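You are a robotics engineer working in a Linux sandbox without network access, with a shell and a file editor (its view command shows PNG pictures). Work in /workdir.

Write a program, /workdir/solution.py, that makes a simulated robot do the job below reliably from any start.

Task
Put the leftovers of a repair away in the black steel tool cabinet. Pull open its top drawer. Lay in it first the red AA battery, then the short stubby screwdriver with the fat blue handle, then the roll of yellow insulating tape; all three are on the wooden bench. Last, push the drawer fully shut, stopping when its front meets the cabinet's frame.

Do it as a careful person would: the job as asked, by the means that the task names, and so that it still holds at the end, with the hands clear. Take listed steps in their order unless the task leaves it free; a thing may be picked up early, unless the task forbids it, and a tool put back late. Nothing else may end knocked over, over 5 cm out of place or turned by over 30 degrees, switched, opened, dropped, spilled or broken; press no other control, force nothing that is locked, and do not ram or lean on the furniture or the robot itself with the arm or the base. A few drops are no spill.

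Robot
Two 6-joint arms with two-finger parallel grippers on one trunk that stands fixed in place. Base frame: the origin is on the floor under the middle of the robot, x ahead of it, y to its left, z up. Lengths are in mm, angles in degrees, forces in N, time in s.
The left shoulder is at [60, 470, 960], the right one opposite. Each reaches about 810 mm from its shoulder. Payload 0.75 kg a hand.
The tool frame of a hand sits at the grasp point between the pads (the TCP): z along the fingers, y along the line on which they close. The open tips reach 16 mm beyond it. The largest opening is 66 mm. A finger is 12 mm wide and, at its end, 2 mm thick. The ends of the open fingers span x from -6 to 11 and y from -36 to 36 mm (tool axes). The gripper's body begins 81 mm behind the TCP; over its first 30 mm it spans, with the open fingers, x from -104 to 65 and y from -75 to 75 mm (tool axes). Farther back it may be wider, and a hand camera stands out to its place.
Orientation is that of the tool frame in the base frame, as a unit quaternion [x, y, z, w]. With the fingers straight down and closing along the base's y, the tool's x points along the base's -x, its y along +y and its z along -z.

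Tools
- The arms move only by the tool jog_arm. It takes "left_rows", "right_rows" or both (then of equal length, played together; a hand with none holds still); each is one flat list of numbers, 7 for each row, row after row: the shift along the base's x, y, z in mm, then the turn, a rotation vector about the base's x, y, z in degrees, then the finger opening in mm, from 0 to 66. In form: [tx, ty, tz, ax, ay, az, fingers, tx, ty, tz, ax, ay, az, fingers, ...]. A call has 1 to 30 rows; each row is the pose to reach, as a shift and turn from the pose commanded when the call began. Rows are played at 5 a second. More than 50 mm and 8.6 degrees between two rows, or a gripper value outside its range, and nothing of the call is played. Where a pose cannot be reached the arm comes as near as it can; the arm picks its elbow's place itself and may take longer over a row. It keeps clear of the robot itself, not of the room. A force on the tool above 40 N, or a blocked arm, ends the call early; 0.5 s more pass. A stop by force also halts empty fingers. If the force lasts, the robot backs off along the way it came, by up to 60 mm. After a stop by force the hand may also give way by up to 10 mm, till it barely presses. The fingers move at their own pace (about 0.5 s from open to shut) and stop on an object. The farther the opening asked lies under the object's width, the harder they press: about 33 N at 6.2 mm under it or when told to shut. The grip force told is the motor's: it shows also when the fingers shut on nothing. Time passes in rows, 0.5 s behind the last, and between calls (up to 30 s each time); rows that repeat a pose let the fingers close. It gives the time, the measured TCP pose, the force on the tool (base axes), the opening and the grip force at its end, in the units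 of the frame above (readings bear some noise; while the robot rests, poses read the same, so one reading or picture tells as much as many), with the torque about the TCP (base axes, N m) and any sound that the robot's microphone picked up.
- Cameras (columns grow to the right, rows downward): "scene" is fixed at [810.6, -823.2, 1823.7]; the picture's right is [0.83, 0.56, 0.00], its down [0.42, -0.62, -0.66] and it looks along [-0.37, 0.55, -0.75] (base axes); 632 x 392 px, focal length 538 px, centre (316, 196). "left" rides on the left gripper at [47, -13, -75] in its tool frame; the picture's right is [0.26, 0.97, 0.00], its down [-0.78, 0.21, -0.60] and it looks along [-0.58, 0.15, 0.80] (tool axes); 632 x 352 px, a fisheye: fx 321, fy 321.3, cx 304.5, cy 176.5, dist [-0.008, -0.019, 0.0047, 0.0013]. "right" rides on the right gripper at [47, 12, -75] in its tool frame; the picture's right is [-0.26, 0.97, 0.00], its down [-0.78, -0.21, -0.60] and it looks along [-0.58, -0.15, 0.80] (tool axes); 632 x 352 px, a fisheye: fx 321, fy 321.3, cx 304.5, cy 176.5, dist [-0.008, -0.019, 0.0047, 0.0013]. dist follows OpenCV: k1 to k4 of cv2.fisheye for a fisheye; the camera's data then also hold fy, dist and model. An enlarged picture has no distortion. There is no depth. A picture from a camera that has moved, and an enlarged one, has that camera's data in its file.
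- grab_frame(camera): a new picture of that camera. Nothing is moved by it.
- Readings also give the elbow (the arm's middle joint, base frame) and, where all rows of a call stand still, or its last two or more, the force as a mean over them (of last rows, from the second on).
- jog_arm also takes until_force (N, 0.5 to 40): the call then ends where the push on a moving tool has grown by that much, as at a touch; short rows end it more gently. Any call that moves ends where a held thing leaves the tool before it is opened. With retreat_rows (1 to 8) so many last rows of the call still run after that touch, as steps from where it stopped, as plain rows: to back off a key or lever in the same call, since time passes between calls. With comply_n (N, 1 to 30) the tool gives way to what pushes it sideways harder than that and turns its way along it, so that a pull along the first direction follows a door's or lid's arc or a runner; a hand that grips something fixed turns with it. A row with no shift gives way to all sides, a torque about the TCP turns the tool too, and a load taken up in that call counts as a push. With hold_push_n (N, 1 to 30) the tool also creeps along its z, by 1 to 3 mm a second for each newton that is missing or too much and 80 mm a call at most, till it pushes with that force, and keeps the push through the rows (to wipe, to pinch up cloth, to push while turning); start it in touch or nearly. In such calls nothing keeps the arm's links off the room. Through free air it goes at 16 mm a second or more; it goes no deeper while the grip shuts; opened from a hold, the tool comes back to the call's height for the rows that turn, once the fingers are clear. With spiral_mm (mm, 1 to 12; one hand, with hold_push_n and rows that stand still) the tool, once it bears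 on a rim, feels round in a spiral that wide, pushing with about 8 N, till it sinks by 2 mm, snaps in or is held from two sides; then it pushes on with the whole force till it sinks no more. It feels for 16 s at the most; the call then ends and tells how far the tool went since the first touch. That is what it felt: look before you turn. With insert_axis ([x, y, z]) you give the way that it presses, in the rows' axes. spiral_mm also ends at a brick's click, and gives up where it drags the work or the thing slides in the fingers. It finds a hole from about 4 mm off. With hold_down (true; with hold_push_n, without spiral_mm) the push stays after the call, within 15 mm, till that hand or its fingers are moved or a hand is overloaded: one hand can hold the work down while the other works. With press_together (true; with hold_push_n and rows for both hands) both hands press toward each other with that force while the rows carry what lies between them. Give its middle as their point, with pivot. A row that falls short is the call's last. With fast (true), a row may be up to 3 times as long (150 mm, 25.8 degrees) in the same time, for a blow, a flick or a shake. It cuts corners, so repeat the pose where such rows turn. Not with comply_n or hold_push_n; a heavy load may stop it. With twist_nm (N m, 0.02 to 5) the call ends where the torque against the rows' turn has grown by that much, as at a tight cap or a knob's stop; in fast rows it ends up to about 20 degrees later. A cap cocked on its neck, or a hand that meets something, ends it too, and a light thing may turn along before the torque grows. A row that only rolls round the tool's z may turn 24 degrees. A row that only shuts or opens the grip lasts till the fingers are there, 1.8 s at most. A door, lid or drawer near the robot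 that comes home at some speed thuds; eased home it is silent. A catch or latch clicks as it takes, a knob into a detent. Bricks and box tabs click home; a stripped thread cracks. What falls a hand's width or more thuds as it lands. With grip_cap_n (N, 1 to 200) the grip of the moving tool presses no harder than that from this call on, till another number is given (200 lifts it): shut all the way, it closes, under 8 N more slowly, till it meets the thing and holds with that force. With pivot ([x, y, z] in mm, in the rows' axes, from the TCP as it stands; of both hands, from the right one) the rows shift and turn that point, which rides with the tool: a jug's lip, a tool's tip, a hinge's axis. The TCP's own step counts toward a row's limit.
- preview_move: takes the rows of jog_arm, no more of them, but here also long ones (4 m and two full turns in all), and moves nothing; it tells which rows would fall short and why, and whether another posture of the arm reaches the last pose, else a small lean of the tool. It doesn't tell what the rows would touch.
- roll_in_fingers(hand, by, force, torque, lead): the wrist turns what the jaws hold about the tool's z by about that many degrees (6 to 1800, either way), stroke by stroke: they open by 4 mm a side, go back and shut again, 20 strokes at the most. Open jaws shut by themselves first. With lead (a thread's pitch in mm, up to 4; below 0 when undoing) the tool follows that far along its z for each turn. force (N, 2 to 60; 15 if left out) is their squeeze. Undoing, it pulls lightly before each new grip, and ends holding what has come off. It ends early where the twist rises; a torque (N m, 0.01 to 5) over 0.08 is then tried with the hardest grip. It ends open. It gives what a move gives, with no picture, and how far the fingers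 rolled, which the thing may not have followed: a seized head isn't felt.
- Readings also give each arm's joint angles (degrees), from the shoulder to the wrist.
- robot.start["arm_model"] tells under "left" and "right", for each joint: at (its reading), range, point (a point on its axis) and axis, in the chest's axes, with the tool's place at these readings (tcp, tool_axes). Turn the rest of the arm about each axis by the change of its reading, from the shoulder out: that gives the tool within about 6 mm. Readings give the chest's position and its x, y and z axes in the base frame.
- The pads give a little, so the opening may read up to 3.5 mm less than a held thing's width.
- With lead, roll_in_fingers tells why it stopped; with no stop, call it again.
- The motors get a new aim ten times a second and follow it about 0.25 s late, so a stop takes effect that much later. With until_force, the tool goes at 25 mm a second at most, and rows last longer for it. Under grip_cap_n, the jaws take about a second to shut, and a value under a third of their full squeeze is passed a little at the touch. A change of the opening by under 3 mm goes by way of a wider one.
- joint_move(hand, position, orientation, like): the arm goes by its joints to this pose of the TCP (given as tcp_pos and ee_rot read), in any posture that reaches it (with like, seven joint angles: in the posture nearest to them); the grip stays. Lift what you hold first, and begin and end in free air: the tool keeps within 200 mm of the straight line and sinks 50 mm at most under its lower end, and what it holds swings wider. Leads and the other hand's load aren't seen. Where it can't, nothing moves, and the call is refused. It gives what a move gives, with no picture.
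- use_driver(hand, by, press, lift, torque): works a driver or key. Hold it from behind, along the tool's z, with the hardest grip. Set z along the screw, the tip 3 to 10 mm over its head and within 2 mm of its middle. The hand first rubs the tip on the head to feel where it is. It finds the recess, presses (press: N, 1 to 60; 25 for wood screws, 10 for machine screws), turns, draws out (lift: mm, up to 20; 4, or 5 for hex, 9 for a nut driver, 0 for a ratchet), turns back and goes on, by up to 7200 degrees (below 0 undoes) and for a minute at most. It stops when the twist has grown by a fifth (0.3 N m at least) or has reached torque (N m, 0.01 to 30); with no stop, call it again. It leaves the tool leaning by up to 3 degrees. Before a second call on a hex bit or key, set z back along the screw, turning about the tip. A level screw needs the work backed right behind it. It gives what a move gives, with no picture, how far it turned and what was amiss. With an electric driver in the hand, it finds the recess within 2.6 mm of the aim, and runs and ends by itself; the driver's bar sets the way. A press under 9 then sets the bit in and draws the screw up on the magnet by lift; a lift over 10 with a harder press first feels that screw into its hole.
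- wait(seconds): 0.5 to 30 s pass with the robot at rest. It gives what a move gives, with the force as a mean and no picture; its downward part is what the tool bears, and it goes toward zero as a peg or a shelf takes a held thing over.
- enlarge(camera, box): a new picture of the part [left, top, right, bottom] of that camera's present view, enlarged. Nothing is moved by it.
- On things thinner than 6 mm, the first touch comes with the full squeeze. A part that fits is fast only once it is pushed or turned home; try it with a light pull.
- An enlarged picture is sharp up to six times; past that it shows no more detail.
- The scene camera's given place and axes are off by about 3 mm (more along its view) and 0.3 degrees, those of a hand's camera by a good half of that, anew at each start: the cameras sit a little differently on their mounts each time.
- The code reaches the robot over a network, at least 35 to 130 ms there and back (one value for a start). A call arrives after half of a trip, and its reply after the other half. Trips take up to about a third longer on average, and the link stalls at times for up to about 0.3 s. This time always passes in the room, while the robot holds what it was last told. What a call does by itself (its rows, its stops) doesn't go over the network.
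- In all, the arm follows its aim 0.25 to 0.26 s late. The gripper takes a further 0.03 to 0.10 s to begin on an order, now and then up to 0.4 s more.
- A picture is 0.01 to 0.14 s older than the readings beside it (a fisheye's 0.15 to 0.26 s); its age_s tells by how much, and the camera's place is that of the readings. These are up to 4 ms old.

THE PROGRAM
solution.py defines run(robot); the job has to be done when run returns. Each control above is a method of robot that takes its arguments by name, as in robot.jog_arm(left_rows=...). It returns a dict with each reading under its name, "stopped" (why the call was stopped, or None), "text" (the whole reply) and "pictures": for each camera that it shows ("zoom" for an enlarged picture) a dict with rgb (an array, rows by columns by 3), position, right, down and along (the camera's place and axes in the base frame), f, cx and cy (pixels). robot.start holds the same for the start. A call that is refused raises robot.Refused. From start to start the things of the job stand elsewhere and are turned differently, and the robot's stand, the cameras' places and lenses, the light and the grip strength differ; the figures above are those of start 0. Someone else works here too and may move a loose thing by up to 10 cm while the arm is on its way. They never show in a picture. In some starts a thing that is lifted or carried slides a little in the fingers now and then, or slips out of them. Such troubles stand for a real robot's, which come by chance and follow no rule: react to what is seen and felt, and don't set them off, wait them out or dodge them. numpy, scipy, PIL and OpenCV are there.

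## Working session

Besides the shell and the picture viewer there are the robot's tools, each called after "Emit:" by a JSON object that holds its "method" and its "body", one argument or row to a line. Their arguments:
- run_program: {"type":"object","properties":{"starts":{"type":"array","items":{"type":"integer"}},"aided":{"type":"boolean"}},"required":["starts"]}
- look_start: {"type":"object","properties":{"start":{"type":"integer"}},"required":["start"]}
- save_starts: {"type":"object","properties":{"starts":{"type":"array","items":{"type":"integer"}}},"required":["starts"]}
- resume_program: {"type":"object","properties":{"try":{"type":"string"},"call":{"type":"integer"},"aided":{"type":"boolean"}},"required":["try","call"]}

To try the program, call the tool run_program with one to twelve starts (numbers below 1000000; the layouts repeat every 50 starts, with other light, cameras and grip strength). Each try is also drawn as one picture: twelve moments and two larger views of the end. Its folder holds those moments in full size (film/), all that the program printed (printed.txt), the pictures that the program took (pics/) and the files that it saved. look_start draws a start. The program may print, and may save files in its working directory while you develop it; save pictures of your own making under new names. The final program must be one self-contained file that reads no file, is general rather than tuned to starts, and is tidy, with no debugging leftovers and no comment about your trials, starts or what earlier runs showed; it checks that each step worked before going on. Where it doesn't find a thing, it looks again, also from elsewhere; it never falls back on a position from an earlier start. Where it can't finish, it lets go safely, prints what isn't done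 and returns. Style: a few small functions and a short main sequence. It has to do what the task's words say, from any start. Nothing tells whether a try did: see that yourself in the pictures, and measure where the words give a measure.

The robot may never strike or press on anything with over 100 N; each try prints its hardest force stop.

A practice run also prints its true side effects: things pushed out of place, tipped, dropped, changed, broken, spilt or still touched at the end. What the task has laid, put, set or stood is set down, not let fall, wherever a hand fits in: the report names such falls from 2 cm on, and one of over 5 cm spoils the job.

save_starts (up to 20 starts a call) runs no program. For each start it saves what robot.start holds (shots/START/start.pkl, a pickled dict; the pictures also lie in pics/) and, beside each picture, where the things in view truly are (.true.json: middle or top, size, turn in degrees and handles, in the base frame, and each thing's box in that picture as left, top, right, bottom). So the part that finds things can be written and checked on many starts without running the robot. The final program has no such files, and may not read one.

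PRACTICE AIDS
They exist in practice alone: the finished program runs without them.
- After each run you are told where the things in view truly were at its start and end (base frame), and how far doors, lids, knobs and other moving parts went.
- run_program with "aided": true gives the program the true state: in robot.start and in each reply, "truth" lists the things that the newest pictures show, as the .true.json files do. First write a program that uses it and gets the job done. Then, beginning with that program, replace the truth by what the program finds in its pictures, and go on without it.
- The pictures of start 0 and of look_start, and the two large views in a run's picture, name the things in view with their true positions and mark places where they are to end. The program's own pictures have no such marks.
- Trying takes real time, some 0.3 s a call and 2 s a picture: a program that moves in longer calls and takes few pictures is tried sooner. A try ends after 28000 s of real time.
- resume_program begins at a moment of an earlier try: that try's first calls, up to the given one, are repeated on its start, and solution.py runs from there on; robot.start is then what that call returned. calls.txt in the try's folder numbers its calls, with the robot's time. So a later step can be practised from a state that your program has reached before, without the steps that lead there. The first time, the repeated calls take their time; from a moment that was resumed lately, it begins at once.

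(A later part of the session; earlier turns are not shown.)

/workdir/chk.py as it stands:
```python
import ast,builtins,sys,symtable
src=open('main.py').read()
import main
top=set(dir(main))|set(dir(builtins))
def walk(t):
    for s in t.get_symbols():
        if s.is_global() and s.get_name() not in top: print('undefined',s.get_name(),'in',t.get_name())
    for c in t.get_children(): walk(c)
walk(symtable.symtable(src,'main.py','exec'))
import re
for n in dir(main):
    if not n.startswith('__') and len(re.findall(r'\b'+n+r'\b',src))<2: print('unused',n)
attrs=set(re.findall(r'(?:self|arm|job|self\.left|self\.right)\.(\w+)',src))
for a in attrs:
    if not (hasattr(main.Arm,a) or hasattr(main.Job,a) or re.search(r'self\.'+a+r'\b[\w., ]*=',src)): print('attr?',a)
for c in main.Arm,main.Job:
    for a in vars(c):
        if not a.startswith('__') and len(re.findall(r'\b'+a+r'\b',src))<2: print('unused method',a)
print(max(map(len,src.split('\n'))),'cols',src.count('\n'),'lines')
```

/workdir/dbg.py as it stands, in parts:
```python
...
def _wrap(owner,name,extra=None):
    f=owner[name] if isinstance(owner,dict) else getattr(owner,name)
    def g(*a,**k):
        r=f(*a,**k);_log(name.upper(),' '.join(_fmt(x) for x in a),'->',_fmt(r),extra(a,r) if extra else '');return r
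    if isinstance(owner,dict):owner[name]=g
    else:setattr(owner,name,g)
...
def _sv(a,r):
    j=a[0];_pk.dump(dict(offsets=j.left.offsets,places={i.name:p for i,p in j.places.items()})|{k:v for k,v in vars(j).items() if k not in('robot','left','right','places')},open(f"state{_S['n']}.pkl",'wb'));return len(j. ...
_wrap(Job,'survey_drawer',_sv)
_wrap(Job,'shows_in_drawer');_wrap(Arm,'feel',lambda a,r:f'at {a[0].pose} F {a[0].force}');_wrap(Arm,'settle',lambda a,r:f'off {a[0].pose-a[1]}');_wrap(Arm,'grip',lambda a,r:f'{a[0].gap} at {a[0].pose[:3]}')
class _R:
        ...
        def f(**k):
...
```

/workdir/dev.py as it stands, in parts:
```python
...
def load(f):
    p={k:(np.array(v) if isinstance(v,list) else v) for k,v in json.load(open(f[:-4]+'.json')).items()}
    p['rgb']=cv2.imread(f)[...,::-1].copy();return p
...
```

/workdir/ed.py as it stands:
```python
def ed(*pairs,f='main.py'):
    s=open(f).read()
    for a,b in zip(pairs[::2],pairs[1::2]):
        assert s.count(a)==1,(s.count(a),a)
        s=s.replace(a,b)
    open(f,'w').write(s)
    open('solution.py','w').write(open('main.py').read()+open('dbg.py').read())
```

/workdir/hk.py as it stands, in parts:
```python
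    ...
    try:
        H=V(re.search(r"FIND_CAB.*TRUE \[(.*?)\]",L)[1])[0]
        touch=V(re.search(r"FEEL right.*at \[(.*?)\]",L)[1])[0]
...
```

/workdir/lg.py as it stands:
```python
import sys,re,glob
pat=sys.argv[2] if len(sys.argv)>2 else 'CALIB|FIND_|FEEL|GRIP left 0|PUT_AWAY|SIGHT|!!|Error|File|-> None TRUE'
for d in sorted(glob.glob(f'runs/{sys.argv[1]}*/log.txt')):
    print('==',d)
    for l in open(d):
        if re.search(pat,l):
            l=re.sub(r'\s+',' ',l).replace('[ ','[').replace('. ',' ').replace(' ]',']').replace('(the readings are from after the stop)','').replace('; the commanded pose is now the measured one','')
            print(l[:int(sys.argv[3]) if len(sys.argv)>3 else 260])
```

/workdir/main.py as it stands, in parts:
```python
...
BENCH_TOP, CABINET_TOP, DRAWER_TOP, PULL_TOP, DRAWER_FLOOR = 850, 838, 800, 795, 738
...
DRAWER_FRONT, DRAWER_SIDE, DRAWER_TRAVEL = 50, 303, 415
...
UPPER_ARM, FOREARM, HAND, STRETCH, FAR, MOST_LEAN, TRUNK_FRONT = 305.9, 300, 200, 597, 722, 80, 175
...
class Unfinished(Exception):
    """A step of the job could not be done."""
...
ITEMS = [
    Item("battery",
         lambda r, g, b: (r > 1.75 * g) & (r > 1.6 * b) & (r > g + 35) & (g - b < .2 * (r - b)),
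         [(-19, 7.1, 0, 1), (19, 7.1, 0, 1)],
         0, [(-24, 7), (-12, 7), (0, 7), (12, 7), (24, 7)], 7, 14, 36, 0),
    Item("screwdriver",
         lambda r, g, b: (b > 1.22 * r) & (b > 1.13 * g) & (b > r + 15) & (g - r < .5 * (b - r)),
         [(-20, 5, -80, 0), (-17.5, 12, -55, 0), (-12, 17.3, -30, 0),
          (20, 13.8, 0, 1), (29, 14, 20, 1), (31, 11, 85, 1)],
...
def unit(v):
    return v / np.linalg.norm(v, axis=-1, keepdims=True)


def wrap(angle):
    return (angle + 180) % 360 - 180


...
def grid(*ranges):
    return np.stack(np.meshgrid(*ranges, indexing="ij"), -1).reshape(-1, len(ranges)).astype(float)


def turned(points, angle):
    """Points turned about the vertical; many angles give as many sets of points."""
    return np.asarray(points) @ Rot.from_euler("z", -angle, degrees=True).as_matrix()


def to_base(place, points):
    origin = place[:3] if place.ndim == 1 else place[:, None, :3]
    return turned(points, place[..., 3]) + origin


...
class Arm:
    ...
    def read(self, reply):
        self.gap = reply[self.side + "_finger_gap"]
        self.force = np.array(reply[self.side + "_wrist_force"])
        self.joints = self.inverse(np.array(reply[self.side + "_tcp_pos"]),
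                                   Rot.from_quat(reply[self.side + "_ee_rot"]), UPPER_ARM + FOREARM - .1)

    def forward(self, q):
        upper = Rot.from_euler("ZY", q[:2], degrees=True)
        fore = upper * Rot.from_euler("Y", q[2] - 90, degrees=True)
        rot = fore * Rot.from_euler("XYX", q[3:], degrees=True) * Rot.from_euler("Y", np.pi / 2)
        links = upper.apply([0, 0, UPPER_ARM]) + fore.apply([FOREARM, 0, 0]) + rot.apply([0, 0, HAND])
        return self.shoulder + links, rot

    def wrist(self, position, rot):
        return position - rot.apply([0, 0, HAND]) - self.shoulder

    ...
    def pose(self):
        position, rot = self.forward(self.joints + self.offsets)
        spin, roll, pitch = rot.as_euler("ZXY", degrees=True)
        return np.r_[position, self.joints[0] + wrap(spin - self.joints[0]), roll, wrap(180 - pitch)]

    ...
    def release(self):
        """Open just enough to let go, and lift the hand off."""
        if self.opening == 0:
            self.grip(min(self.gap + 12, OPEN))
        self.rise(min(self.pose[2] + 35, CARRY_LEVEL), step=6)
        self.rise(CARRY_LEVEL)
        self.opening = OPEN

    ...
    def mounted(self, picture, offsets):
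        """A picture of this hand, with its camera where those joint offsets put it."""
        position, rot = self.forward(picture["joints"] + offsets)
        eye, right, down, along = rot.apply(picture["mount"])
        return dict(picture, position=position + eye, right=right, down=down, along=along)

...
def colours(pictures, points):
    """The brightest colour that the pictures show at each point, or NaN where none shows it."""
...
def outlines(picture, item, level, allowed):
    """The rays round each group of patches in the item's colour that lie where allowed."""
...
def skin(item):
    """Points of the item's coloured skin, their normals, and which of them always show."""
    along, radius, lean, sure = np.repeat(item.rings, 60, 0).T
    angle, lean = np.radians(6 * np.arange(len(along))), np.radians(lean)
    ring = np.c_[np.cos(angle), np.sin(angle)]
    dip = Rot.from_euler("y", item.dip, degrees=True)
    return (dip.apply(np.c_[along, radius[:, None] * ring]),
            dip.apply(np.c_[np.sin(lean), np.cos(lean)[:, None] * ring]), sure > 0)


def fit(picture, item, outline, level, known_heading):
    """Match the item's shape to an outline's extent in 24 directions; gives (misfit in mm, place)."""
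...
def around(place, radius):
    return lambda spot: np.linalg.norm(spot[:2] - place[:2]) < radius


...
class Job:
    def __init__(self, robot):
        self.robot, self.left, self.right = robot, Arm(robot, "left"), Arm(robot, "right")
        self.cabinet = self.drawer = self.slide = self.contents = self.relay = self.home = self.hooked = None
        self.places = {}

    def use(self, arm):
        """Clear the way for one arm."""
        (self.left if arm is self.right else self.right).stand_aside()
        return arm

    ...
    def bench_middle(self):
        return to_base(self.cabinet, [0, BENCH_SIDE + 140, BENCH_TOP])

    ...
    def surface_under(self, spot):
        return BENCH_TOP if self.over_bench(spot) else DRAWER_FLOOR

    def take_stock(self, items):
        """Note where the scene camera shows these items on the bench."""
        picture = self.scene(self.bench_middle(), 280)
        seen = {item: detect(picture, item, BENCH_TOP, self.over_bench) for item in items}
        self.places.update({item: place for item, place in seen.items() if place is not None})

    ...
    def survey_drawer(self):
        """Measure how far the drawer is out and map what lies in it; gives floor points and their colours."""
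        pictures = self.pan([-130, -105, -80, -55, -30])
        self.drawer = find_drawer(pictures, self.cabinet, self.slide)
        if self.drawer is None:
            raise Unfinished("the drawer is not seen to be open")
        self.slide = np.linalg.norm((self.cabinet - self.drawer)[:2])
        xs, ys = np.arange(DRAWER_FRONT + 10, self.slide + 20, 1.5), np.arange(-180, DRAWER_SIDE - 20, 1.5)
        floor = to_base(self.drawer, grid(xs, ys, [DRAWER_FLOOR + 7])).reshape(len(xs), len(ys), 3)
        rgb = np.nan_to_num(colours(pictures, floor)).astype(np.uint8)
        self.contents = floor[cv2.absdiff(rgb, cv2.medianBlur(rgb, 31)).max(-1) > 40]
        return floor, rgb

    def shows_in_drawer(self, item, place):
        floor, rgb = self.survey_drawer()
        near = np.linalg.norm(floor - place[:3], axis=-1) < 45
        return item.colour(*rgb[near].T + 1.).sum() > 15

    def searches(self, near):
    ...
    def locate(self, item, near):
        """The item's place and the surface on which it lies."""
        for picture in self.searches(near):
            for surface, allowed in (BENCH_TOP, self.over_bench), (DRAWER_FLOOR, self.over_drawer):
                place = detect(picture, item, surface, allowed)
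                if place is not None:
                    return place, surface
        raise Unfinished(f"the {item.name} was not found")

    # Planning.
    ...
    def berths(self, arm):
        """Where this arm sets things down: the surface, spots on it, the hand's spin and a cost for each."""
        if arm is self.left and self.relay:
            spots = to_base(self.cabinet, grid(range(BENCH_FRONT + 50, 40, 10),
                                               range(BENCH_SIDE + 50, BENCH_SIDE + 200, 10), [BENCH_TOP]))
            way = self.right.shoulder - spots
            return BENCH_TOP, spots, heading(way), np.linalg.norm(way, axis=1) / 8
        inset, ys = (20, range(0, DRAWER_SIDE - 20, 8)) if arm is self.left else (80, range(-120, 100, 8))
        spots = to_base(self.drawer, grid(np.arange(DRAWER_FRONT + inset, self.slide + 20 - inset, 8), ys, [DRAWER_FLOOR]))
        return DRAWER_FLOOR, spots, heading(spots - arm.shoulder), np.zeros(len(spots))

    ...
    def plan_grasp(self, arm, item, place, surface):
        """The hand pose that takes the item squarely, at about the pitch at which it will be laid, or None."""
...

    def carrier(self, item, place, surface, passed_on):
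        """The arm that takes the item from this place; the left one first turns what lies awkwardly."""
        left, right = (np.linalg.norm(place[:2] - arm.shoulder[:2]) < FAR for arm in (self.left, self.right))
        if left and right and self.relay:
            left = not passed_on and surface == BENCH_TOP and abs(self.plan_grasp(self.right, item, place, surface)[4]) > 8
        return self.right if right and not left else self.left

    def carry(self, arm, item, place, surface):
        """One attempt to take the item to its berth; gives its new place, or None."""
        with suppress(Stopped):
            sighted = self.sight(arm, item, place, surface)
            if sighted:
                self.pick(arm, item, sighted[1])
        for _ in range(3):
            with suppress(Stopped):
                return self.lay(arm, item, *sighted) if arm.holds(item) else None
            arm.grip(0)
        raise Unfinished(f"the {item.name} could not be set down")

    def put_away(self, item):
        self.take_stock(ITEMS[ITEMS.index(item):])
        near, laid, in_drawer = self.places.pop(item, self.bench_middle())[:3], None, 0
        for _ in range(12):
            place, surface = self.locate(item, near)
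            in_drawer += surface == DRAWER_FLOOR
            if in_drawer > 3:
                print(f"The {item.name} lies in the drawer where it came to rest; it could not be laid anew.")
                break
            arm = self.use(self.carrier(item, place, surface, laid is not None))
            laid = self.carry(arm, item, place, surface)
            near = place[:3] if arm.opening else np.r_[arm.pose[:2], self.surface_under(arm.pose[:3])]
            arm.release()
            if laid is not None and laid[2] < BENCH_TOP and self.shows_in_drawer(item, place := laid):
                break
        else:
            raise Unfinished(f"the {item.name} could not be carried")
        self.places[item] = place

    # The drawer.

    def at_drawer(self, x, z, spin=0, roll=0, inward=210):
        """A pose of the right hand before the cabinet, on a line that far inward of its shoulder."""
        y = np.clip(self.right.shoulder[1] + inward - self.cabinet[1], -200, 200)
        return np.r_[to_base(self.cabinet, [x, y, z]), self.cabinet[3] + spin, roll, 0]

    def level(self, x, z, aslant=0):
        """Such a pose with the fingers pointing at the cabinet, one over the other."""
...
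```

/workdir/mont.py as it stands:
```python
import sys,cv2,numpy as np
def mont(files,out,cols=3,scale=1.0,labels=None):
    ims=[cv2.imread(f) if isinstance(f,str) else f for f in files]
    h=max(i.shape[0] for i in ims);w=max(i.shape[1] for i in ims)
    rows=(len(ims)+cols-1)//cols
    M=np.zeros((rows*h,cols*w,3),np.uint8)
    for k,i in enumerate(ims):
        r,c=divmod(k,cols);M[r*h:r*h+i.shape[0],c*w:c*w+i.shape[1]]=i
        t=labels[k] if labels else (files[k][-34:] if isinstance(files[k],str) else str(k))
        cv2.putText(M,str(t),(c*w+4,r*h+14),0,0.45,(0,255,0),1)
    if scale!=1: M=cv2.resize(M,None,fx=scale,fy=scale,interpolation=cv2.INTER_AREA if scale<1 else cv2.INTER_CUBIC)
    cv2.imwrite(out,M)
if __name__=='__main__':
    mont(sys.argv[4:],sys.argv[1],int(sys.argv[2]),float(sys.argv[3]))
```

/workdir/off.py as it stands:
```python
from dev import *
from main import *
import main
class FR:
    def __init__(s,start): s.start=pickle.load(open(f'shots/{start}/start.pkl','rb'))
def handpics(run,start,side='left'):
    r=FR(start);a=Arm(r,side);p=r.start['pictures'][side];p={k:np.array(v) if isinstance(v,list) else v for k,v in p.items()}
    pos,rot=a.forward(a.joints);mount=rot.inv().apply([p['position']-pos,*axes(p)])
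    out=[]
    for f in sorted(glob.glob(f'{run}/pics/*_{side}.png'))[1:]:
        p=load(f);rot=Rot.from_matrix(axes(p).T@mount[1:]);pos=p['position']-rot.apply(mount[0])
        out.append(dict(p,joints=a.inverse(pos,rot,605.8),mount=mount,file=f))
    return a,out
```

```bash
cd /workdir && python3 lg.py 021_start15 'screwdriver' 170 | grep -E 'FIT|DETECT' | sed -n 1,60p; ls runs/021_start15/pics | grep zoom.png | tr '\n' ' '; P=runs/021_start4/pics; Q=runs/021_start17/pics;  ls $Q | grep zoom.png | tr '\n' ' '; python3 mont.py tmp/m.png 3 .65 $P/300_zoom.png $P/307_zoom.png $P/315_zoom.png $(ls $Q/*zoom.png | tail -22 | head -1) $(ls $Q/*zoom.png | tail -20 | head -2)
```

```text
[5 5s] FIT  screwdriver <(50, 3)> 867 None -> (3.30,[520.1 285.9 861.5 116.4]) 
[5 5s] DETECT  screwdriver 850  -> None TRUE [534.0, 302.0, 866.0] -125.0 tilt 0 
[114 165s] FIT  screwdriver <(51, 3)> 867 None -> (3.18,[520.1 285 861.7 116.5]) 
[114 165s] DETECT  screwdriver 850  -> None TRUE [534.0, 302.0, 866.0] -125.0 tilt 0 
[211 338s] FIT  screwdriver <(51, 3)> 867 None -> (3.18,[520.1 285 861.7 116.5]) 
[211 338s] DETECT  screwdriver 850  -> None TRUE [534.0, 302.0, 866.0] -125.0 tilt 0 
[213 338s] FIT  screwdriver <(85, 3)> 867 None -> (4.07,[520.8 289.4 857.8 114.4]) 
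[213 338s] DETECT  screwdriver 850  -> None TRUE [534.0, 302.0, 866.0] -125.0 tilt 0 
[213 338s] DETECT  screwdriver 738  -> None TRUE [534.0, 302.0, 866.0] -125.0 tilt 0 
[217 346s] FIT  screwdriver <(86, 3)> 867 None -> (4.03,[520.7 289.3 857.9 114.7]) 
[217 346s] DETECT  screwdriver 850  -> None TRUE [534.0, 302.0, 866.0] -125.0 tilt 0 
[217 346s] DETECT  screwdriver 738  -> None TRUE [534.0, 302.0, 866.0] -125.0 tilt 0 
[219 346s] FIT  screwdriver <(39, 3)> 867 None -> (3.09,[519.6 284.2 862.6 116.5]) 
[219 346s] DETECT  screwdriver 850  -> None TRUE [534.0, 302.0, 866.0] -125.0 tilt 0 
[219 346s] FIT  screwdriver <(95, 3)> 755 None -> (5.65,[377.6 6.8 757.9 182.4]) 
[219 346s] DETECT  screwdriver 738  -> None TRUE [534.0, 302.0, 866.0] -125.0 tilt 0 
[223 352s] FIT  screwdriver <(329, 3)> 867 None -> (0.50,[533.3 307.4 868.6 233.9]) 
[223 352s] DETECT  screwdriver 850  -> [533.3 307.4 868.6 233.9] TRUE [534.0, 302.0, 866.0] -125.0 tilt 0 
[230 370s] FIT  screwdriver <(161, 3)> 867 233.85 -> (4.01,[585.8 377.2 845 229.4]) 
[230 370s] FIT  screwdriver <(333, 3)> 867 233.85 -> (0.57,[533.9 307.5 863.5 234.2]) 
[230 370s] DETECT  screwdriver 850  233.85 -> [533.9 307.5 863.5 234.2] TRUE [534.0, 302.0, 866.0] -125.0 tilt 0 
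[252 401s] FIT  screwdriver <(106, 3)> 867 None -> (1.62,[501.1 245.6 867.3 46.7]) 
[252 401s] DETECT  screwdriver 850  -> [501.1 245.6 867.3 46.7] TRUE [513.0, 251.0, 866.0] -140.0 tilt 0 
[259 417s] FIT  screwdriver <(96, 3)> 867 46.70 -> (3.06,[546 286.9 843.1 42.9]) 
[259 417s] FIT  screwdriver <(313, 3)> 867 46.70 -> (0.34,[474.6 219.3 866.5 45.3]) 
[259 417s] DETECT  screwdriver 850  46.70 -> [474.6 219.3 866.5 45.3] TRUE [513.0, 251.0, 866.0] -140.0 tilt 0 
[265 431s] FIT  screwdriver <(263, 3)> 867 45.32 -> (0.31,[473.6 218.4 867.1 45.2]) 
[265 431s] DETECT  screwdriver 850  45.32 -> [473.6 218.4 867.1 45.2] TRUE [513.0, 251.0, 866.0] -140.0 tilt 0 
[280 446s] FIT  screwdriver <(97, 3)> 867 None -> (1.95,[498.1 249.9 867.2 48.9]) 
[280 446s] DETECT  screwdriver 850  -> None TRUE [509.0, 256.0, 866.0] -135.0 tilt 0 
[280 446s] DETECT  screwdriver 738  -> None TRUE [509.0, 256.0, 866.0] -135.0 tilt 0 
[284 453s] FIT  screwdriver <(109, 3)> 867 None -> (1.52,[497.8 251 867.6 50.7]) 
[284 453s] DETECT  screwdriver 850  -> [497.8 251 867.6 50.7] TRUE [509.0, 256.0, 866.0] -135.0 tilt 0 
[292 473s] FIT  screwdriver <(115, 3)> 867 50.71 -> (2.77,[531.8 288.3 846.8 43.9]) 
[292 473s] FIT  screwdriver <(302, 3)> 867 50.71 -> (0.33,[472.6 222.3 866.7 48]) 
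[292 473s] DETECT  screwdriver 850  50.71 -> [472.6 222.3 866.7 48] TRUE [509.0, 256.0, 866.0] -135.0 tilt 0 
[297 487s] FIT  screwdriver <(261, 3)> 867 48.01 -> (0.32,[471.6 221.2 867.2 47.5]) 
[297 487s] DETECT  screwdriver 850  48.01 -> [471.6 221.2 867.2 47.5] TRUE [509.0, 256.0, 866.0] -135.0 tilt 0 
[313 502s] FIT  screwdriver <(75, 3)> 867 None -> (4.05,[487.8 253.2 857.9 116]) 
[313 502s] DETECT  screwdriver 850  -> None TRUE [503.0, 264.0, 866.0] -133.0 tilt 0 
[313 502s] DETECT  screwdriver 738  -> None TRUE [503.0, 264.0, 866.0] -133.0 tilt 0 
[317 509s] FIT  screwdriver <(108, 3)> 867 None -> (1.43,[492.3 258.4 867.4 51.1]) 
[317 509s] DETECT  screwdriver 850  -> [492.3 258.4 867.4 51.1] TRUE [503.0, 264.0, 866.0] -133.0 tilt 0 
[324 527s] FIT  screwdriver <(93, 3)> 867 51.15 -> (3.11,[533.1 306 842.5 47.3]) 
[324 527s] FIT  screwdriver <(304, 3)> 867 51.15 -> (0.32,[468.6 227.9 866.9 51.2]) 
[324 527s] DETECT  screwdriver 850  51.15 -> [468.6 227.9 866.9 51.2] TRUE [503.0, 264.0, 866.0] -133.0 tilt 0 
[330 541s] FIT  screwdriver <(263, 3)> 867 51.19 -> (0.33,[468.7 227 866.9 52.6]) 
[330 541s] DETECT  screwdriver 850  51.19 -> [468.7 227 866.9 52.6] TRUE [503.0, 264.0, 866.0] -133.0 tilt 0 
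[345 556s] FIT  screwdriver <(74, 3)> 867 None -> (4.08,[483.6 258.5 858 116.5]) 
[345 556s] DETECT  screwdriver 850  -> None TRUE [497.0, 271.0, 866.0] -128.0 tilt 0 
[345 556s] DETECT  screwdriver 738  -> None TRUE [497.0, 271.0, 866.0] -128.0 tilt 0 
[349 563s] FIT  screwdriver <(95, 3)> 867 None -> (2.06,[487.2 263.4 867.3 51.3]) 
[349 563s] DETECT  screwdriver 850  -> None TRUE [497.0, 271.0, 866.0] -128.0 tilt 0 
[349 563s] DETECT  screwdriver 738  -> None TRUE [497.0, 271.0, 866.0] -128.0 tilt 0 
[351 563s] FIT  screwdriver <(32, 3)> 867 None -> (2.74,[482.6 253.5 863.3 117.5]) 
[351 563s] DETECT  screwdriver 850  -> None TRUE [497.0, 271.0, 866.0] -128.0 tilt 0 
[351 563s] FIT  screwdriver <(85, 3)> 755 None -> (5.52,[377.3 6 758.8 182.4]) 
[351 563s] DETECT  screwdriver 738  -> None TRUE [497.0, 271.0, 866.0] -128.0 tilt 0 
[355 569s] FIT  screwdriver <(224, 3)> 867 None -> (0.46,[498.2 276.7 866 230.6]) 
[355 569s] DETECT  screwdriver 850  -> [498.2 276.7 866 230.6] TRUE [497.0, 271.0, 866.0] -128.0 tilt 0 
005_zoom.png 137_zoom.png 139_zoom.png 148_zoom.png 155_zoom.png 186_zoom.png 195_zoom.png 243_zoom.png 245_zoom.png 249_zoom.png 251_zoom.png 255_zoom.png 263_zoom.png 286_zoom.png 293_zoom.png 300_zoom.png 315_zoom.png 319_zoom.png 327_zoom.png 333_zoom.png 349_zoom.png 353_zoom.png 360_zoom.png 367_zoom.png 382_zoom.png 386_zoom.png 388_zoom.png 392_zoom.png 399_zoom.png 448_zoom.png 450_zoom.png 458_zoom.png 484_zoom.png 491_zoom.png 006_zoom.png 147_zoom.png 149_zoom.png 157_zoom.png 181_zoom.png 190_zoom.png 239_zoom.png 241_zoom.png 250_zoom.png 280_zoom.png 285_zoom.png 287_zoom.png 292_zoom.png 296_zoom.png 300_zoom.png 304_zoom.png 309_zoom.png 313_zoom.png 317_zoom.png 321_zoom.png 325_zoom.png 329_zoom.png 333_zoom.png 338_zoom.png 342_zoom.png 346_zoom.png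 350_zoom.png 354_zoom.png 358_zoom.png 362_zoom.png 367_zoom.png 371_zoom.png 375_zoom.png 379_zoom.png 
```

View /workdir/tmp/m.png

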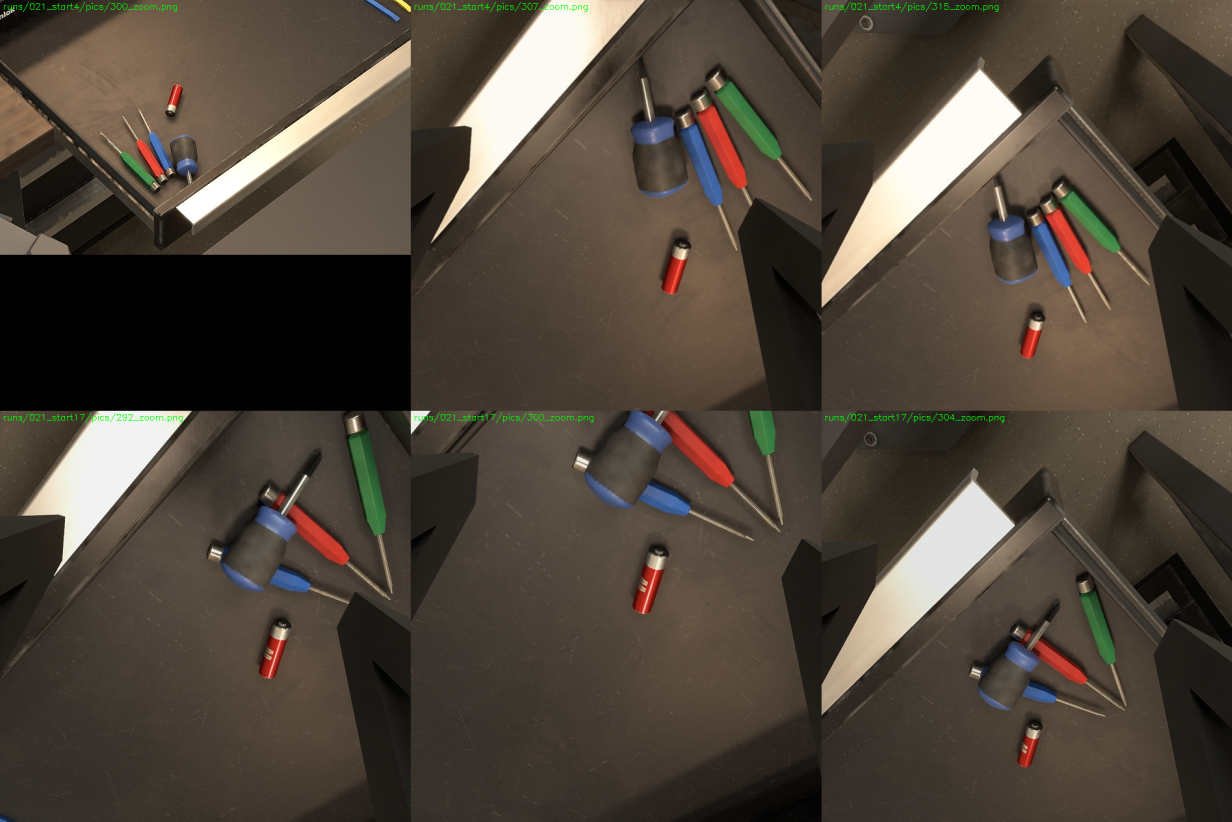

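```bash
cd /workdir && cat dev.py; cat > t31.py <<'EOF'
from off import *
import sys
# scene pictures taken with the drawer open, before the battery is carried: do drawer things pass as items?
for run in sorted(glob.glob('runs/019*')+glob.glob('runs/02[01]*')+glob.glob('runs/016*')):
    S=sorted(glob.glob(run+'/state*.pkl'),key=lambda f:int(f.split('state')[1][:-4]))
    if not S: continue
    st=pickle.load(open(S[0],'rb'))
    j=Job.__new__(Job);j.__dict__.update(st)
    Z=sorted(glob.glob(run+'/pics/*_zoom.png'))[1:3]
    start=int(run.split('start')[1])
    a,P=handpics(run,start)
    n0=int(Z[0].split('/')[-1][:3])
    P=[a.mounted(p,st['offsets']) for p in P if n0-18<int(p['file'].split('/')[-1][:3])<n0]
    out=[]
    for it in ITEMS:
        e=[min([fit(p,it,o,DRAWER_FLOOR+it.height,None if it.name!='tape' else 0)[0] for o in outlines(p,it,DRAWER_FLOOR+it.height,j.over_drawer)],default=99) for p in [load(f) for f in Z]+P]
        out.append(' '.join(f'{x:.1f}' if x<99 else '-' for x in e))
    print(run[5:],' | '.join(out))
EOF
python3 t31.py
```

```text
import json,cv2,numpy as np,pickle,glob
from mont import mont
np.set_printoptions(suppress=True,precision=1,linewidth=200)
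def load(f):
    p={k:(np.array(v) if isinstance(v,list) else v) for k,v in json.load(open(f[:-4]+'.json')).items()}
    p['rgb']=cv2.imread(f)[...,::-1].copy();return p
def truth(s):
    T={}
    for c in ['scene','left','right']:
        for t in json.load(open(f'shots/{s}/pics/000_{c}.true.json'))['things']: T[t['name']]=t
    return T
016_start0 4.9 - 5.2 5.3 5.3 5.2 4.9 | 5.1 - 2.8 5.8 5.8 5.5 5.4 | - - 3.9 2.8 9.8 - -
016_start19 0.4 0.4 4.9 4.7 4.7 4.5 4.5 | 2.9 4.3 3.4 5.5 5.0 3.5 3.0 | - - 4.8 10.0 9.7 - -
016_start2 4.4 - 5.1 5.1 4.9 4.8 4.8 | 4.2 - 2.6 5.7 5.4 2.8 3.5 | - - - 10.5 9.6 - -
016_start5 5.3 - 4.9 5.1 5.2 4.9 4.2 | 3.8 - 2.3 5.6 5.4 3.3 5.1 | - - 3.0 9.7 10.1 4.5 -
019_start1 4.1 4.3 4.9 4.9 5.0 4.8 3.0 | 2.8 3.8 2.8 5.5 5.5 2.6 5.2 | - - 3.3 2.3 2.3 4.1 -
019_start11 4.0 3.0 5.0 5.1 5.0 4.8 4.7 | 4.4 - 3.1 5.6 5.2 3.3 5.1 | - - 4.1 9.7 9.6 4.0 -
019_start13 4.3 - 5.0 5.0 4.8 4.7 4.5 | 4.6 - 2.7 5.4 5.2 3.3 2.8 | - - 2.1 10.5 9.8 - -
019_start3 4.1 4.1 5.1 5.2 5.2 5.1 4.6 | 4.7 - 3.1 5.7 5.8 3.0 5.3 | 1.0 1.1 4.7 10.2 10.0 3.6 -
020_start12 3.1 2.3 4.9 5.0 5.0 4.9 4.4 | 3.6 5.2 2.1 5.6 5.3 3.2 5.1 | - - 2.5 10.2 9.7 3.8 -
020_start14 4.4 4.7 4.9 4.9 4.9 4.8 4.7 | 4.4 4.4 3.0 5.5 5.5 2.5 5.1 | - - 3.9 10.2 9.8 2.4 6.8
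020_start6 - - 4.9 5.0 4.9 4.8 4.0 | - - 5.2 5.4 5.5 2.8 5.0 | - - - 10.3 9.9 3.3 -
020_start7 2.9 - 4.7 4.8 4.8 4.6 4.5 | - - 5.2 5.3 5.4 3.3 4.9 | 4.4 - - 5.2 9.7 3.9 -
020_start8 4.6 5.1 5.1 5.1 5.1 5.0 3.1 | 3.2 3.8 2.3 5.5 5.7 2.7 5.3 | - - 2.9 10.3 10.9 4.7 -
020_start9 5.0 - 4.8 5.0 5.0 4.9 3.9 | 4.8 - 2.7 5.5 5.5 2.5 5.2 | - - 3.6 9.5 9.7 2.3 -
021_start10 - 5.4 5.1 5.0 4.8 4.7 4.7 | - 4.5 3.3 5.6 5.5 3.1 4.1 | - - 4.8 10.3 10.1 - -
021_start15 - - 4.9 5.0 5.1 4.9 4.7 | - - 2.5 5.5 5.5 2.8 5.2 | - - 3.3 2.3 2.4 4.0 -
021_start17 4.2 - 4.9 5.1 4.9 4.8 2.9 | 4.1 - 2.4 5.4 5.3 3.3 5.2 | - - 2.0 9.9 10.3 4.3 -
021_start4 3.9 4.3 4.9 4.9 4.8 4.7 4.5 | 4.4 4.4 2.9 5.6 5.2 2.5 5.0 | 5.3 7.5 3.5 9.7 9.7 2.5 -
```

```bash
cd /workdir && python3 - <<'EOF'
import re,glob,collections,numpy as np
E=collections.defaultdict(list)
for f in glob.glob('runs/01[69]*/log.txt')+glob.glob('runs/02[01]*/log.txt'):
    for m in re.finditer(r'FIT \. (\w+) <\((\d+), 3\)> ([\d.]+) (\S+) -> \(([\d.]+),',open(f).read()):
        if float(m[5])<2.6 and float(m[3])>800: E[m[1],'scene' if int(m[2])<(130 if m[1]!='tape' else 230) and m[4] in('None','0') else 'hand'].append(float(m[5]))
for k,v in sorted(E.items()): print(k,len(v),np.percentile(v,[10,50,90]).round(2),sorted(v)[-12:])
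EOF
python3 -c "
from scipy.spatial import cKDTree;import numpy as np
print(cKDTree(np.empty((0,3))).query(np.zeros((2,3))), cKDTree(np.ones((1,3))).query(np.zeros((0,3))))"
```

```text
('battery', 'hand') 46 [0.25 0.37 0.53] [0.47, 0.49, 0.51, 0.51, 0.51, 0.53, 0.53, 0.53, 0.54, 0.7, 0.71, 2.38]
('battery', 'scene') 48 [0.37 0.68 1.16] [0.83, 0.83, 0.83, 0.85, 0.86, 0.87, 1.13, 1.23, 1.42, 2.08, 2.3, 2.35]
('screwdriver', 'hand') 65 [0.33 0.51 0.75] [0.69, 0.69, 0.71, 0.71, 0.72, 0.77, 0.89, 0.9, 0.91, 1.08, 1.08, 1.33]
('screwdriver', 'scene') 39 [0.58 0.85 1.64] [1.15, 1.18, 1.3, 1.35, 1.43, 1.49, 1.52, 1.62, 1.71, 1.81, 1.95, 2.06]
('tape', 'hand') 27 [0.14 0.24 0.39] [0.26, 0.28, 0.29, 0.29, 0.31, 0.34, 0.34, 0.35, 0.39, 0.39, 0.41, 0.46]
('tape', 'scene') 84 [0.29 0.4  1.2 ] [0.63, 0.65, 0.73, 1.4, 1.45, 1.47, 1.57, 1.57, 1.59, 1.6, 1.78, 2.25]
(array([inf, inf]), array([0, 0])) (array([], dtype=float64), array([], dtype=int64))
```

```bash
cd /workdir && python3 - <<'EOF'
from ed import ed
ed('around(place, 120), place[3])','around(place, 80), place[3])',
'''(place on axis, radius, normal's lean, always shows)''','''(place on axis, radius, normal's lean, shows from the other end too)''',
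'''(20, 13.8, 0, 1), (29, 14, 20, 1), (31, 11, 85, 1)],''','''(20, 13.8, 0, 0), (29, 14, 20, 0), (31, 11, 85, 0)],''',
'''def skin(item):
    """Points of the item's coloured skin, their normals, and which of them always show."""
''','''def skin(item):
    """Points of the item's coloured skin, their normals, and which of them its own body cannot hide."""
''',
'''    points, normals, sure = skin(item)
    if known_heading is None:
        sure[:] = True
''','''    points, normals, bare = skin(item)
''',
'''        astray = 0 if known_heading is None else v[3] - known_heading
''','''        sure = bare | (unit(turned(points * [1, 0, 0], v[3]) + 1e-9) @ view < .3) | (known_heading is None)
        astray = 0 if known_heading is None else wrap(2 * (v[3] - known_heading)) / 2
''',
'''else [known_heading]
''','''else [known_heading, known_heading + 180]
''',
'error < 1.1 + item.width / 60','error < 1.3 + item.width / 150',
'''    return [np.vstack([patches[i][1] for i in group]) for group in groups]
''','''    groups |= {pair for group in groups if len(group) < 6 for pair in combinations(group, 2)}
    return [np.vstack([patches[i][1] for i in group]) for group in groups]
''')
EOF
grep -n "9.5, 31, 90, 0" main.py
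cat > t32.py <<'EOF'
from off import *
import re,sys,importlib.util
sp=importlib.util.spec_from_file_location('old','tmp/main_v6.py');old=importlib.util.module_from_spec(sp);sys.modules['old']=old;sp.loader.exec_module(old)
# replay the close-up sightings of the left hand with the old and the new fit
for run in sorted(glob.glob('runs/019*')+glob.glob('runs/02[01]*')+glob.glob('runs/016*')):
    S=sorted(glob.glob(run+'/state*.pkl'))
    st=pickle.load(open(S[0],'rb'));start=int(run.split('start')[1])
    a,P=handpics(run,start);L=open(run+'/log.txt').read().split('\n')
    zs=[p for p in P if glob.glob(run+'/pics/%03d_zoom.png'%(int(p['file'].split('/')[-1][:3])+1))]
    for i,l in enumerate(L):
        m=re.search(r'DETECT \. (\w+) (\d+) \. ([-\d.]+) -> (.*) TRUE \[(.*)\] (\S+)',l)
        if not m or m[1] not in sys.argv[1:]: continue
        s=[x for x in L[i-6:i] if 'SETTLE left' in x]
        g=[x for x in L[:i] if 'PLAN_GRASP . left' in x]
        if not s: continue
        hov=np.array(re.search(r'left \[(.*?)\]',s[-1])[1].split(),float);pl=np.array(re.search(m[1]+r' \[(.*?)\]',g[-1])[1].split(),float)
        p=min(zs,key=lambda p:np.linalg.norm(a.forward(p['joints']+st['offsets'])[0]-hov[:3]));p=a.mounted(p,st['offsets'])
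        z=load(run+'/pics/%03d_zoom.png'%(int(p['file'].split('/')[-1][:3])+1));z=dict(z,**{k:p[k] for k in ("position","right","down","along")})
        k=[it.name for it in ITEMS].index(m[1]);it=ITEMS[k];lev=int(m[2])+it.height
        F=sorted([fit(z,it,o,lev,pl[3] if k<2 else 0) for o in outlines(z,it,lev,around(pl,80))],key=lambda f:f[0])
        print(run[5:],m[1][:4],'true',m[5],m[6],'old',re.sub(r'\s+',' ',m[4]),'new',*[f'{e:.2f} {q}' for e,q in F[:1]],[round(e,1) for e,q in F[1:]])
EOF
python3 t32.py screwdriver | tr -s ' ' | sed 's/np.float64//g'
```

```text
63:         [(-9.5, 31, 0, 1), (9.5, 31, 0, 1), (9.5, 31, 90, 0)],
016_start0 scre true 521.0, 202.0, 866.0 -174.0 old [517. 203.4 865.6 185.4] new 0.59 [517.1 203.4 865.6 185.4] [(4.0)]
016_start19 scre true 602.0, 256.0, 866.0 -106.0 old [602.5 256.7 867.8 249.6] new 0.48 [601.6 253. 867.9 251.9] []
016_start2 scre true 732.0, 299.0, 866.0 -122.0 old [734. 308.3 865.8 238.6] new 0.41 [734. 308.3 865.8 238.6] [(4.1)]
016_start5 scre true 467.0, 309.0, 866.0 -59.0 old [465.1 319.9 869.2 298.5] new 0.51 [466.5 316.8 868.2 298.9] []
019_start1 scre true 541.0, 214.0, 866.0 -80.0 old [535.8 207.3 870.1 278.6] new 0.51 [537.2 202. 868. 278.8] []
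019_start11 scre true 588.0, 353.0, 866.0 62.0 old [592.9 337.7 870.5 61.9] new 0.53 [595.3 342.1 868.5 61.5] []
019_start11 scre true 588.0, 353.0, 866.0 62.0 old [593.5 338.2 869.9 60.7] new 0.42 [595.2 341.5 869.1 60.9] []
019_start13 scre true 580.0, 220.0, 866.0 39.0 old [585.9 221.2 871.2 28. ] new 0.65 [599.3 231. 869.3 34.8] []
019_start3 scre true 556.0, 202.0, 866.0 165.0 old [550.3 206.2 864.6 163.1] new 0.42 [550.3 206.1 864.6 163.1] []
020_start12 scre true 609.0, 235.0, 866.0 145.0 old [613.6 241.2 864.6 145.1] new 0.38 [613.6 241.2 864.6 145.1] []
020_start14 scre true 575.0, 222.0, 866.0 -146.0 old [583.5 219.5 862.6 213. ] new 0.69 [583.5 219.6 862.6 213. ] [(4.1)]
020_start6 scre true 678.0, 213.0, 866.0 170.0 old [679.2 213.9 862.5 170.9] new 0.52 [679.1 213.9 862.5 170.8] []
020_start7 scre true 447.0, 272.0, 866.0 -28.0 old [440.9 281.8 867.7 331. ] new 0.35 [446.7 279.1 865.8 331.9] [(0.4), (0.4), (3.1)]
020_start8 scre true 656.0, 164.0, 866.0 146.0 old [646. 159.4 866.2 139.8] new 0.41 [646. 159.5 866.2 139.8] []
020_start9 scre true 581.0, 218.0, 866.0 8.0 old [536.1 211.7 875.4 362. ] new 0.80 [582. 219.9 866.2 366.1] []
020_start9 scre true 581.0, 218.0, 866.0 8.0 old [537.6 214.6 875.6 363.8] new 0.46 [580.9 218.8 866.7 366.4] []
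020_start9 scre true 581.0, 218.0, 866.0 8.0 old [573. 218.5 869.1 6.9] new 0.46 [578.3 219.2 868.2 8.9] []
021_start10 scre true 583.0, 249.0, 866.0 46.0 old [591.7 246.6 868.3 45.4] new 0.41 [595.9 250.9 866.3 46.2] []
021_start15 scre true 534.0, 302.0, 866.0 -125.0 old [533.9 307.5 863.5 234.2] new 0.57 [533.9 307.5 863.5 234.2] [(4.0)]
021_start15 scre true 513.0, 251.0, 866.0 -140.0 old [474.6 219.3 866.5 45.3] new 0.59 [512.9 257.5 863.4 223.7] [(4.2)]
021_start15 scre true 513.0, 251.0, 866.0 -140.0 old [473.6 218.4 867.1 45.2] new 0.67 [514. 258.8 863. 224.4] []
021_start15 scre true 509.0, 256.0, 866.0 -135.0 old [472.6 222.3 866.7 48. ] new 0.64 [512.1 258.6 863. 227.1] [(4.2)]
021_start15 scre true 509.0, 256.0, 866.0 -135.0 old [471.6 221.2 867.2 47.5] new 0.69 [513.7 259.2 863. 225.7] []
021_start15 scre true 503.0, 264.0, 866.0 -133.0 old [468.6 227.9 866.9 51.2] new 0.62 [503.2 270.3 863.4 229.4] [(4.2)]
021_start15 scre true 503.0, 264.0, 866.0 -133.0 old [468.7 227. 866.9 52.6] new 0.69 [503.9 271.8 862.9 230.3] []
021_start15 scre true 497.0, 271.0, 866.0 -128.0 old [498. 276.5 863.5 230.9] new 0.64 [498. 276.5 863.4 231. ] [(4.0)]
021_start17 scre true 673.0, 240.0, 866.0 -18.0 old [663.7 236.2 869. 340.4] new 0.51 [669.6 234.1 867.3 341.2] []
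021_start4 scre true 613.0, 219.0, 866.0 67.0 old [611.5 216.7 867.4 66.7] new 0.50 [611.5 216.6 867.4 66.7] []
```

```bash
cd /workdir && python3 - <<'EOF'
from ed import ed
ed(
'''(place on axis, radius, normal's lean, shows from the other end too)''','''(place on axis, radius, normal's lean, how far turned away it surely shows)''',
'[(-19, 7.1, 0, 1), (19, 7.1, 0, 1)]','[(-19, 7.1, 0, 180), (19, 7.1, 0, 180)]',
'[(-20, 5, -80, 0), (-17.5, 12, -55, 0), (-12, 17.3, -30, 0),','[(-20, 5, -80, 107), (-17.5, 12, -55, 107), (-12, 17.3, -30, 107),',
'(20, 13.8, 0, 0), (29, 14, 20, 0), (31, 11, 85, 0)],','(20, 13.8, 0, 107), (29, 14, 20, 107), (31, 11, 85, 107)],',
'[(-9.5, 31, 0, 1), (9.5, 31, 0, 1), (9.5, 31, 90, 0)]','[(-9.5, 31, 0, 180), (9.5, 31, 0, 180), (9.5, 31, 90, 0)]',
'''    """Points of the item's coloured skin, their normals, and which of them its own body cannot hide."""
    along, radius, lean, sure = ''','''    """Points of the item's coloured skin, their normals, the way their end faces and when they show."""
    along, radius, lean, shows = ''',
'''* ring]), sure > 0)''','''* ring]),
            dip.apply(np.outer(np.sign(along), [1, 0, 0])), -np.cos(np.radians(shows)))''',
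'points, normals, bare = skin(item)','points, normals, ends, shows = skin(item)',
'''        sure = bare | (unit(turned(points * [1, 0, 0], v[3]) + 1e-9) @ view < .3) | (known_heading is None)
''','''        sure = (turned(ends, v[3]) @ view <= shows) | (known_heading is None)
''',
'''        """Measure how far the drawer is out and map what lies in it; gives floor points and their colours."""''',
'''        """Measure how far the drawer is out, and map what lies in it and where the items' colours show."""''',
'''        return floor, rgb

    def shows_in_drawer(self, item, place):
        floor, rgb = self.survey_drawer()
        near = np.linalg.norm(floor - place[:3], axis=-1) < 45
        return item.colour(*rgb[near].T + 1.).sum() > 15
''','''        self.tints = {item: floor[item.colour(*cv2.split(rgb + 1.))] for item in ITEMS}

    def shows_in_drawer(self, item, before):
        """Whether the item's colour shows in the drawer where it did not before."""
        self.survey_drawer()
        return (cKDTree(before).query(self.tints[item])[0] > 8).sum() > 15
''',
'''        self.places = {}
''','''        self.places, self.tints = {}, {}
''',
'''        """The item's place and the surface on which it lies."""''','''        """The item's place and the surface on which it lies, both None where it is not found."""''',
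'''        raise Unfinished(f"the {item.name} was not found")
''','''        return None, None
''')
s=open('main.py').read()
a=s.index('    def put_away');b=s.index('    # The drawer.')
s=s[:a]+'''    def put_away(self, item):
        """Carry the item, anew from wherever it gets to, till it has been laid in the drawer and shows there."""
        self.take_stock(ITEMS[ITEMS.index(item):])
        near, before = self.places.pop(item, self.bench_middle())[:3], self.tints[item]
        laid, in_drawer = None, 0
        for _ in range(12):
            place, surface = self.locate(item, near)
            in_drawer += surface == DRAWER_FLOOR
            if place is None or in_drawer > 3:
                break
            arm = self.use(self.carrier(item, place, surface, laid is not None))
            laid = self.carry(arm, item, place, surface)
            near = place[:3] if arm.opening else np.r_[arm.pose[:2], self.surface_under(arm.pose[:3])]
            arm.release()
            if laid is not None and laid[2] < BENCH_TOP and self.shows_in_drawer(item, before):
                self.places[item] = laid
                return
        if surface == BENCH_TOP or not self.shows_in_drawer(item, before):
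            raise Unfinished(f"the {item.name} {'was not found' if place is None else 'could not be carried'}")
        print(f"The {item.name} lies in the drawer where it came to rest; it could not be laid anew.")

'''+s[b:]
a=s.index('    def carrier');b=s.index('    def carry(')
s=s[:a]+'''    def carrier(self, item, place, surface, passed_on):
        """The arm that takes the item from this place; the left one first turns what lies awkwardly for the right."""
        left, right = (np.linalg.norm(place[:2] - arm.shoulder[:2]) < FAR for arm in (self.left, self.right))
        if not right or left and not self.relay:
            return self.left
        if not left or passed_on or surface == DRAWER_FLOOR:
            return self.right
        roll = self.plan_grasp(self.right, item, place, surface)[4]
        return self.right if abs(roll) < 8 else self.left

'''+s[b:]
s=s.replace('''        spots = to_base(self.drawer, grid(np.arange(DRAWER_FRONT + inset, self.slide + 20 - inset, 8), ys, [DRAWER_FLOOR]))
''','''        xs = np.arange(DRAWER_FRONT + inset, self.slide + 20 - inset, 8)
        spots = to_base(self.drawer, grid(xs, ys, [DRAWER_FLOOR]))
''')
open('main.py','w').write(s)
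for f in 'dbg.py','tmp/dbg_plain.py':
    d=open(f).read().replace("_wrap(Job,'shows_in_drawer');","_wrap(Job,'shows_in_drawer',lambda a,r:(len(a[2]),len(a[0].tints[a[1]]),int((cKDTree(a[2]).query(a[0].tints[a[1]])[0]>8).sum())));").replace("not in('robot','left','right','places')}","not in('robot','left','right','places','tints')}|dict(tints={i.name:p for i,p in j.tints.items()})")
    open(f,'w').write(d)
EOF
cat main.py dbg.py > solution.py; python3 chk.py; awk 'length>118' main.py; python3 t32.py battery tape | tr -s ' ' | sed 's/np.float64//g' | cut -c1-150 | awk 'NR%3==0'
```

```text
unused run
118 cols 977 lines
016_start19 batt true 592.0, 108.0, 857.0 42.0 old [604. 117.4 854.1 41.4] new 0.41 [604. 117.4 854.1 221.4] []
016_start2 tape true 726.0, 169.0, 859.0 -58.0 old [729.5 176.6 861.9 0. ] new 0.18 [729.6 176.8 861.9 180. ] []
019_start1 batt true 457.0, 260.0, 857.0 2.0 old [467.2 246.6 856. 181. ] new 0.25 [467.2 246.6 856. 361. ] []
019_start11 batt true 476.0, 346.0, 857.0 -117.0 old [484.8 338.1 855.4 63. ] new 0.26 [484.9 338. 855.5 63. ] []
019_start13 batt true 485.0, 348.0, 857.0 119.0 old [509.1 347.7 852.9 300.2] new 0.41 [509.2 347.7 853. 300.2] []
019_start3 batt true 473.0, 288.0, 857.0 -172.0 old [467.4 294. 854.9 8.5] new 0.32 [467.3 294. 854.9 188.5] []
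020_start12 batt true 468.0, 227.0, 857.0 56.0 old [476. 242.9 854.5 56.5] new 0.32 [475.9 242.9 854.5 56.5] []
020_start14 batt true 497.0, 124.0, 857.0 -36.0 old [511.6 109.4 852.7 143.5] new 0.35 [511.6 109.4 852.7 143.5] []
020_start6 tape true 675.0, 339.0, 859.0 170.0 old [673.1 339.1 859.8 -0.2] new 0.12 [673.1 339.2 859.8 179.8] []
020_start8 batt true 444.0, 185.0, 857.0 -177.0 old [437.8 181.4 854.4 183.3] new 0.36 [437.7 181.4 854.4 183.3] []
020_start9 tape true 682.0, 142.0, 859.0 -145.0 old [682.5 141.1 862.4 0.1] new 0.25 [682.5 141.1 862.4 180.2] []
021_start10 batt true 522.0, 321.0, 857.0 -85.0 old [538.9 312.5 854.5 275.7] new 0.23 [538.8 312.6 854.4 455.7] []
021_start15 batt true 459.0, 296.0, 857.0 -64.0 old [464.8 292.8 855. 296.7] new 0.19 [464.8 292.8 855. 476.7] [(4.8)]
021_start15 tape true 651.0, 255.0, 859.0 -146.0 old [651.2 258.4 862.3 -0.2] new 0.23 [651.2 258.4 862.3 179.8] []
021_start17 batt true 385.0, -78.0, 745.0 -50.0 old [389.3 -92. 741. 129.6] new 0.34 [389.4 -91.9 741. 129.6] []
```

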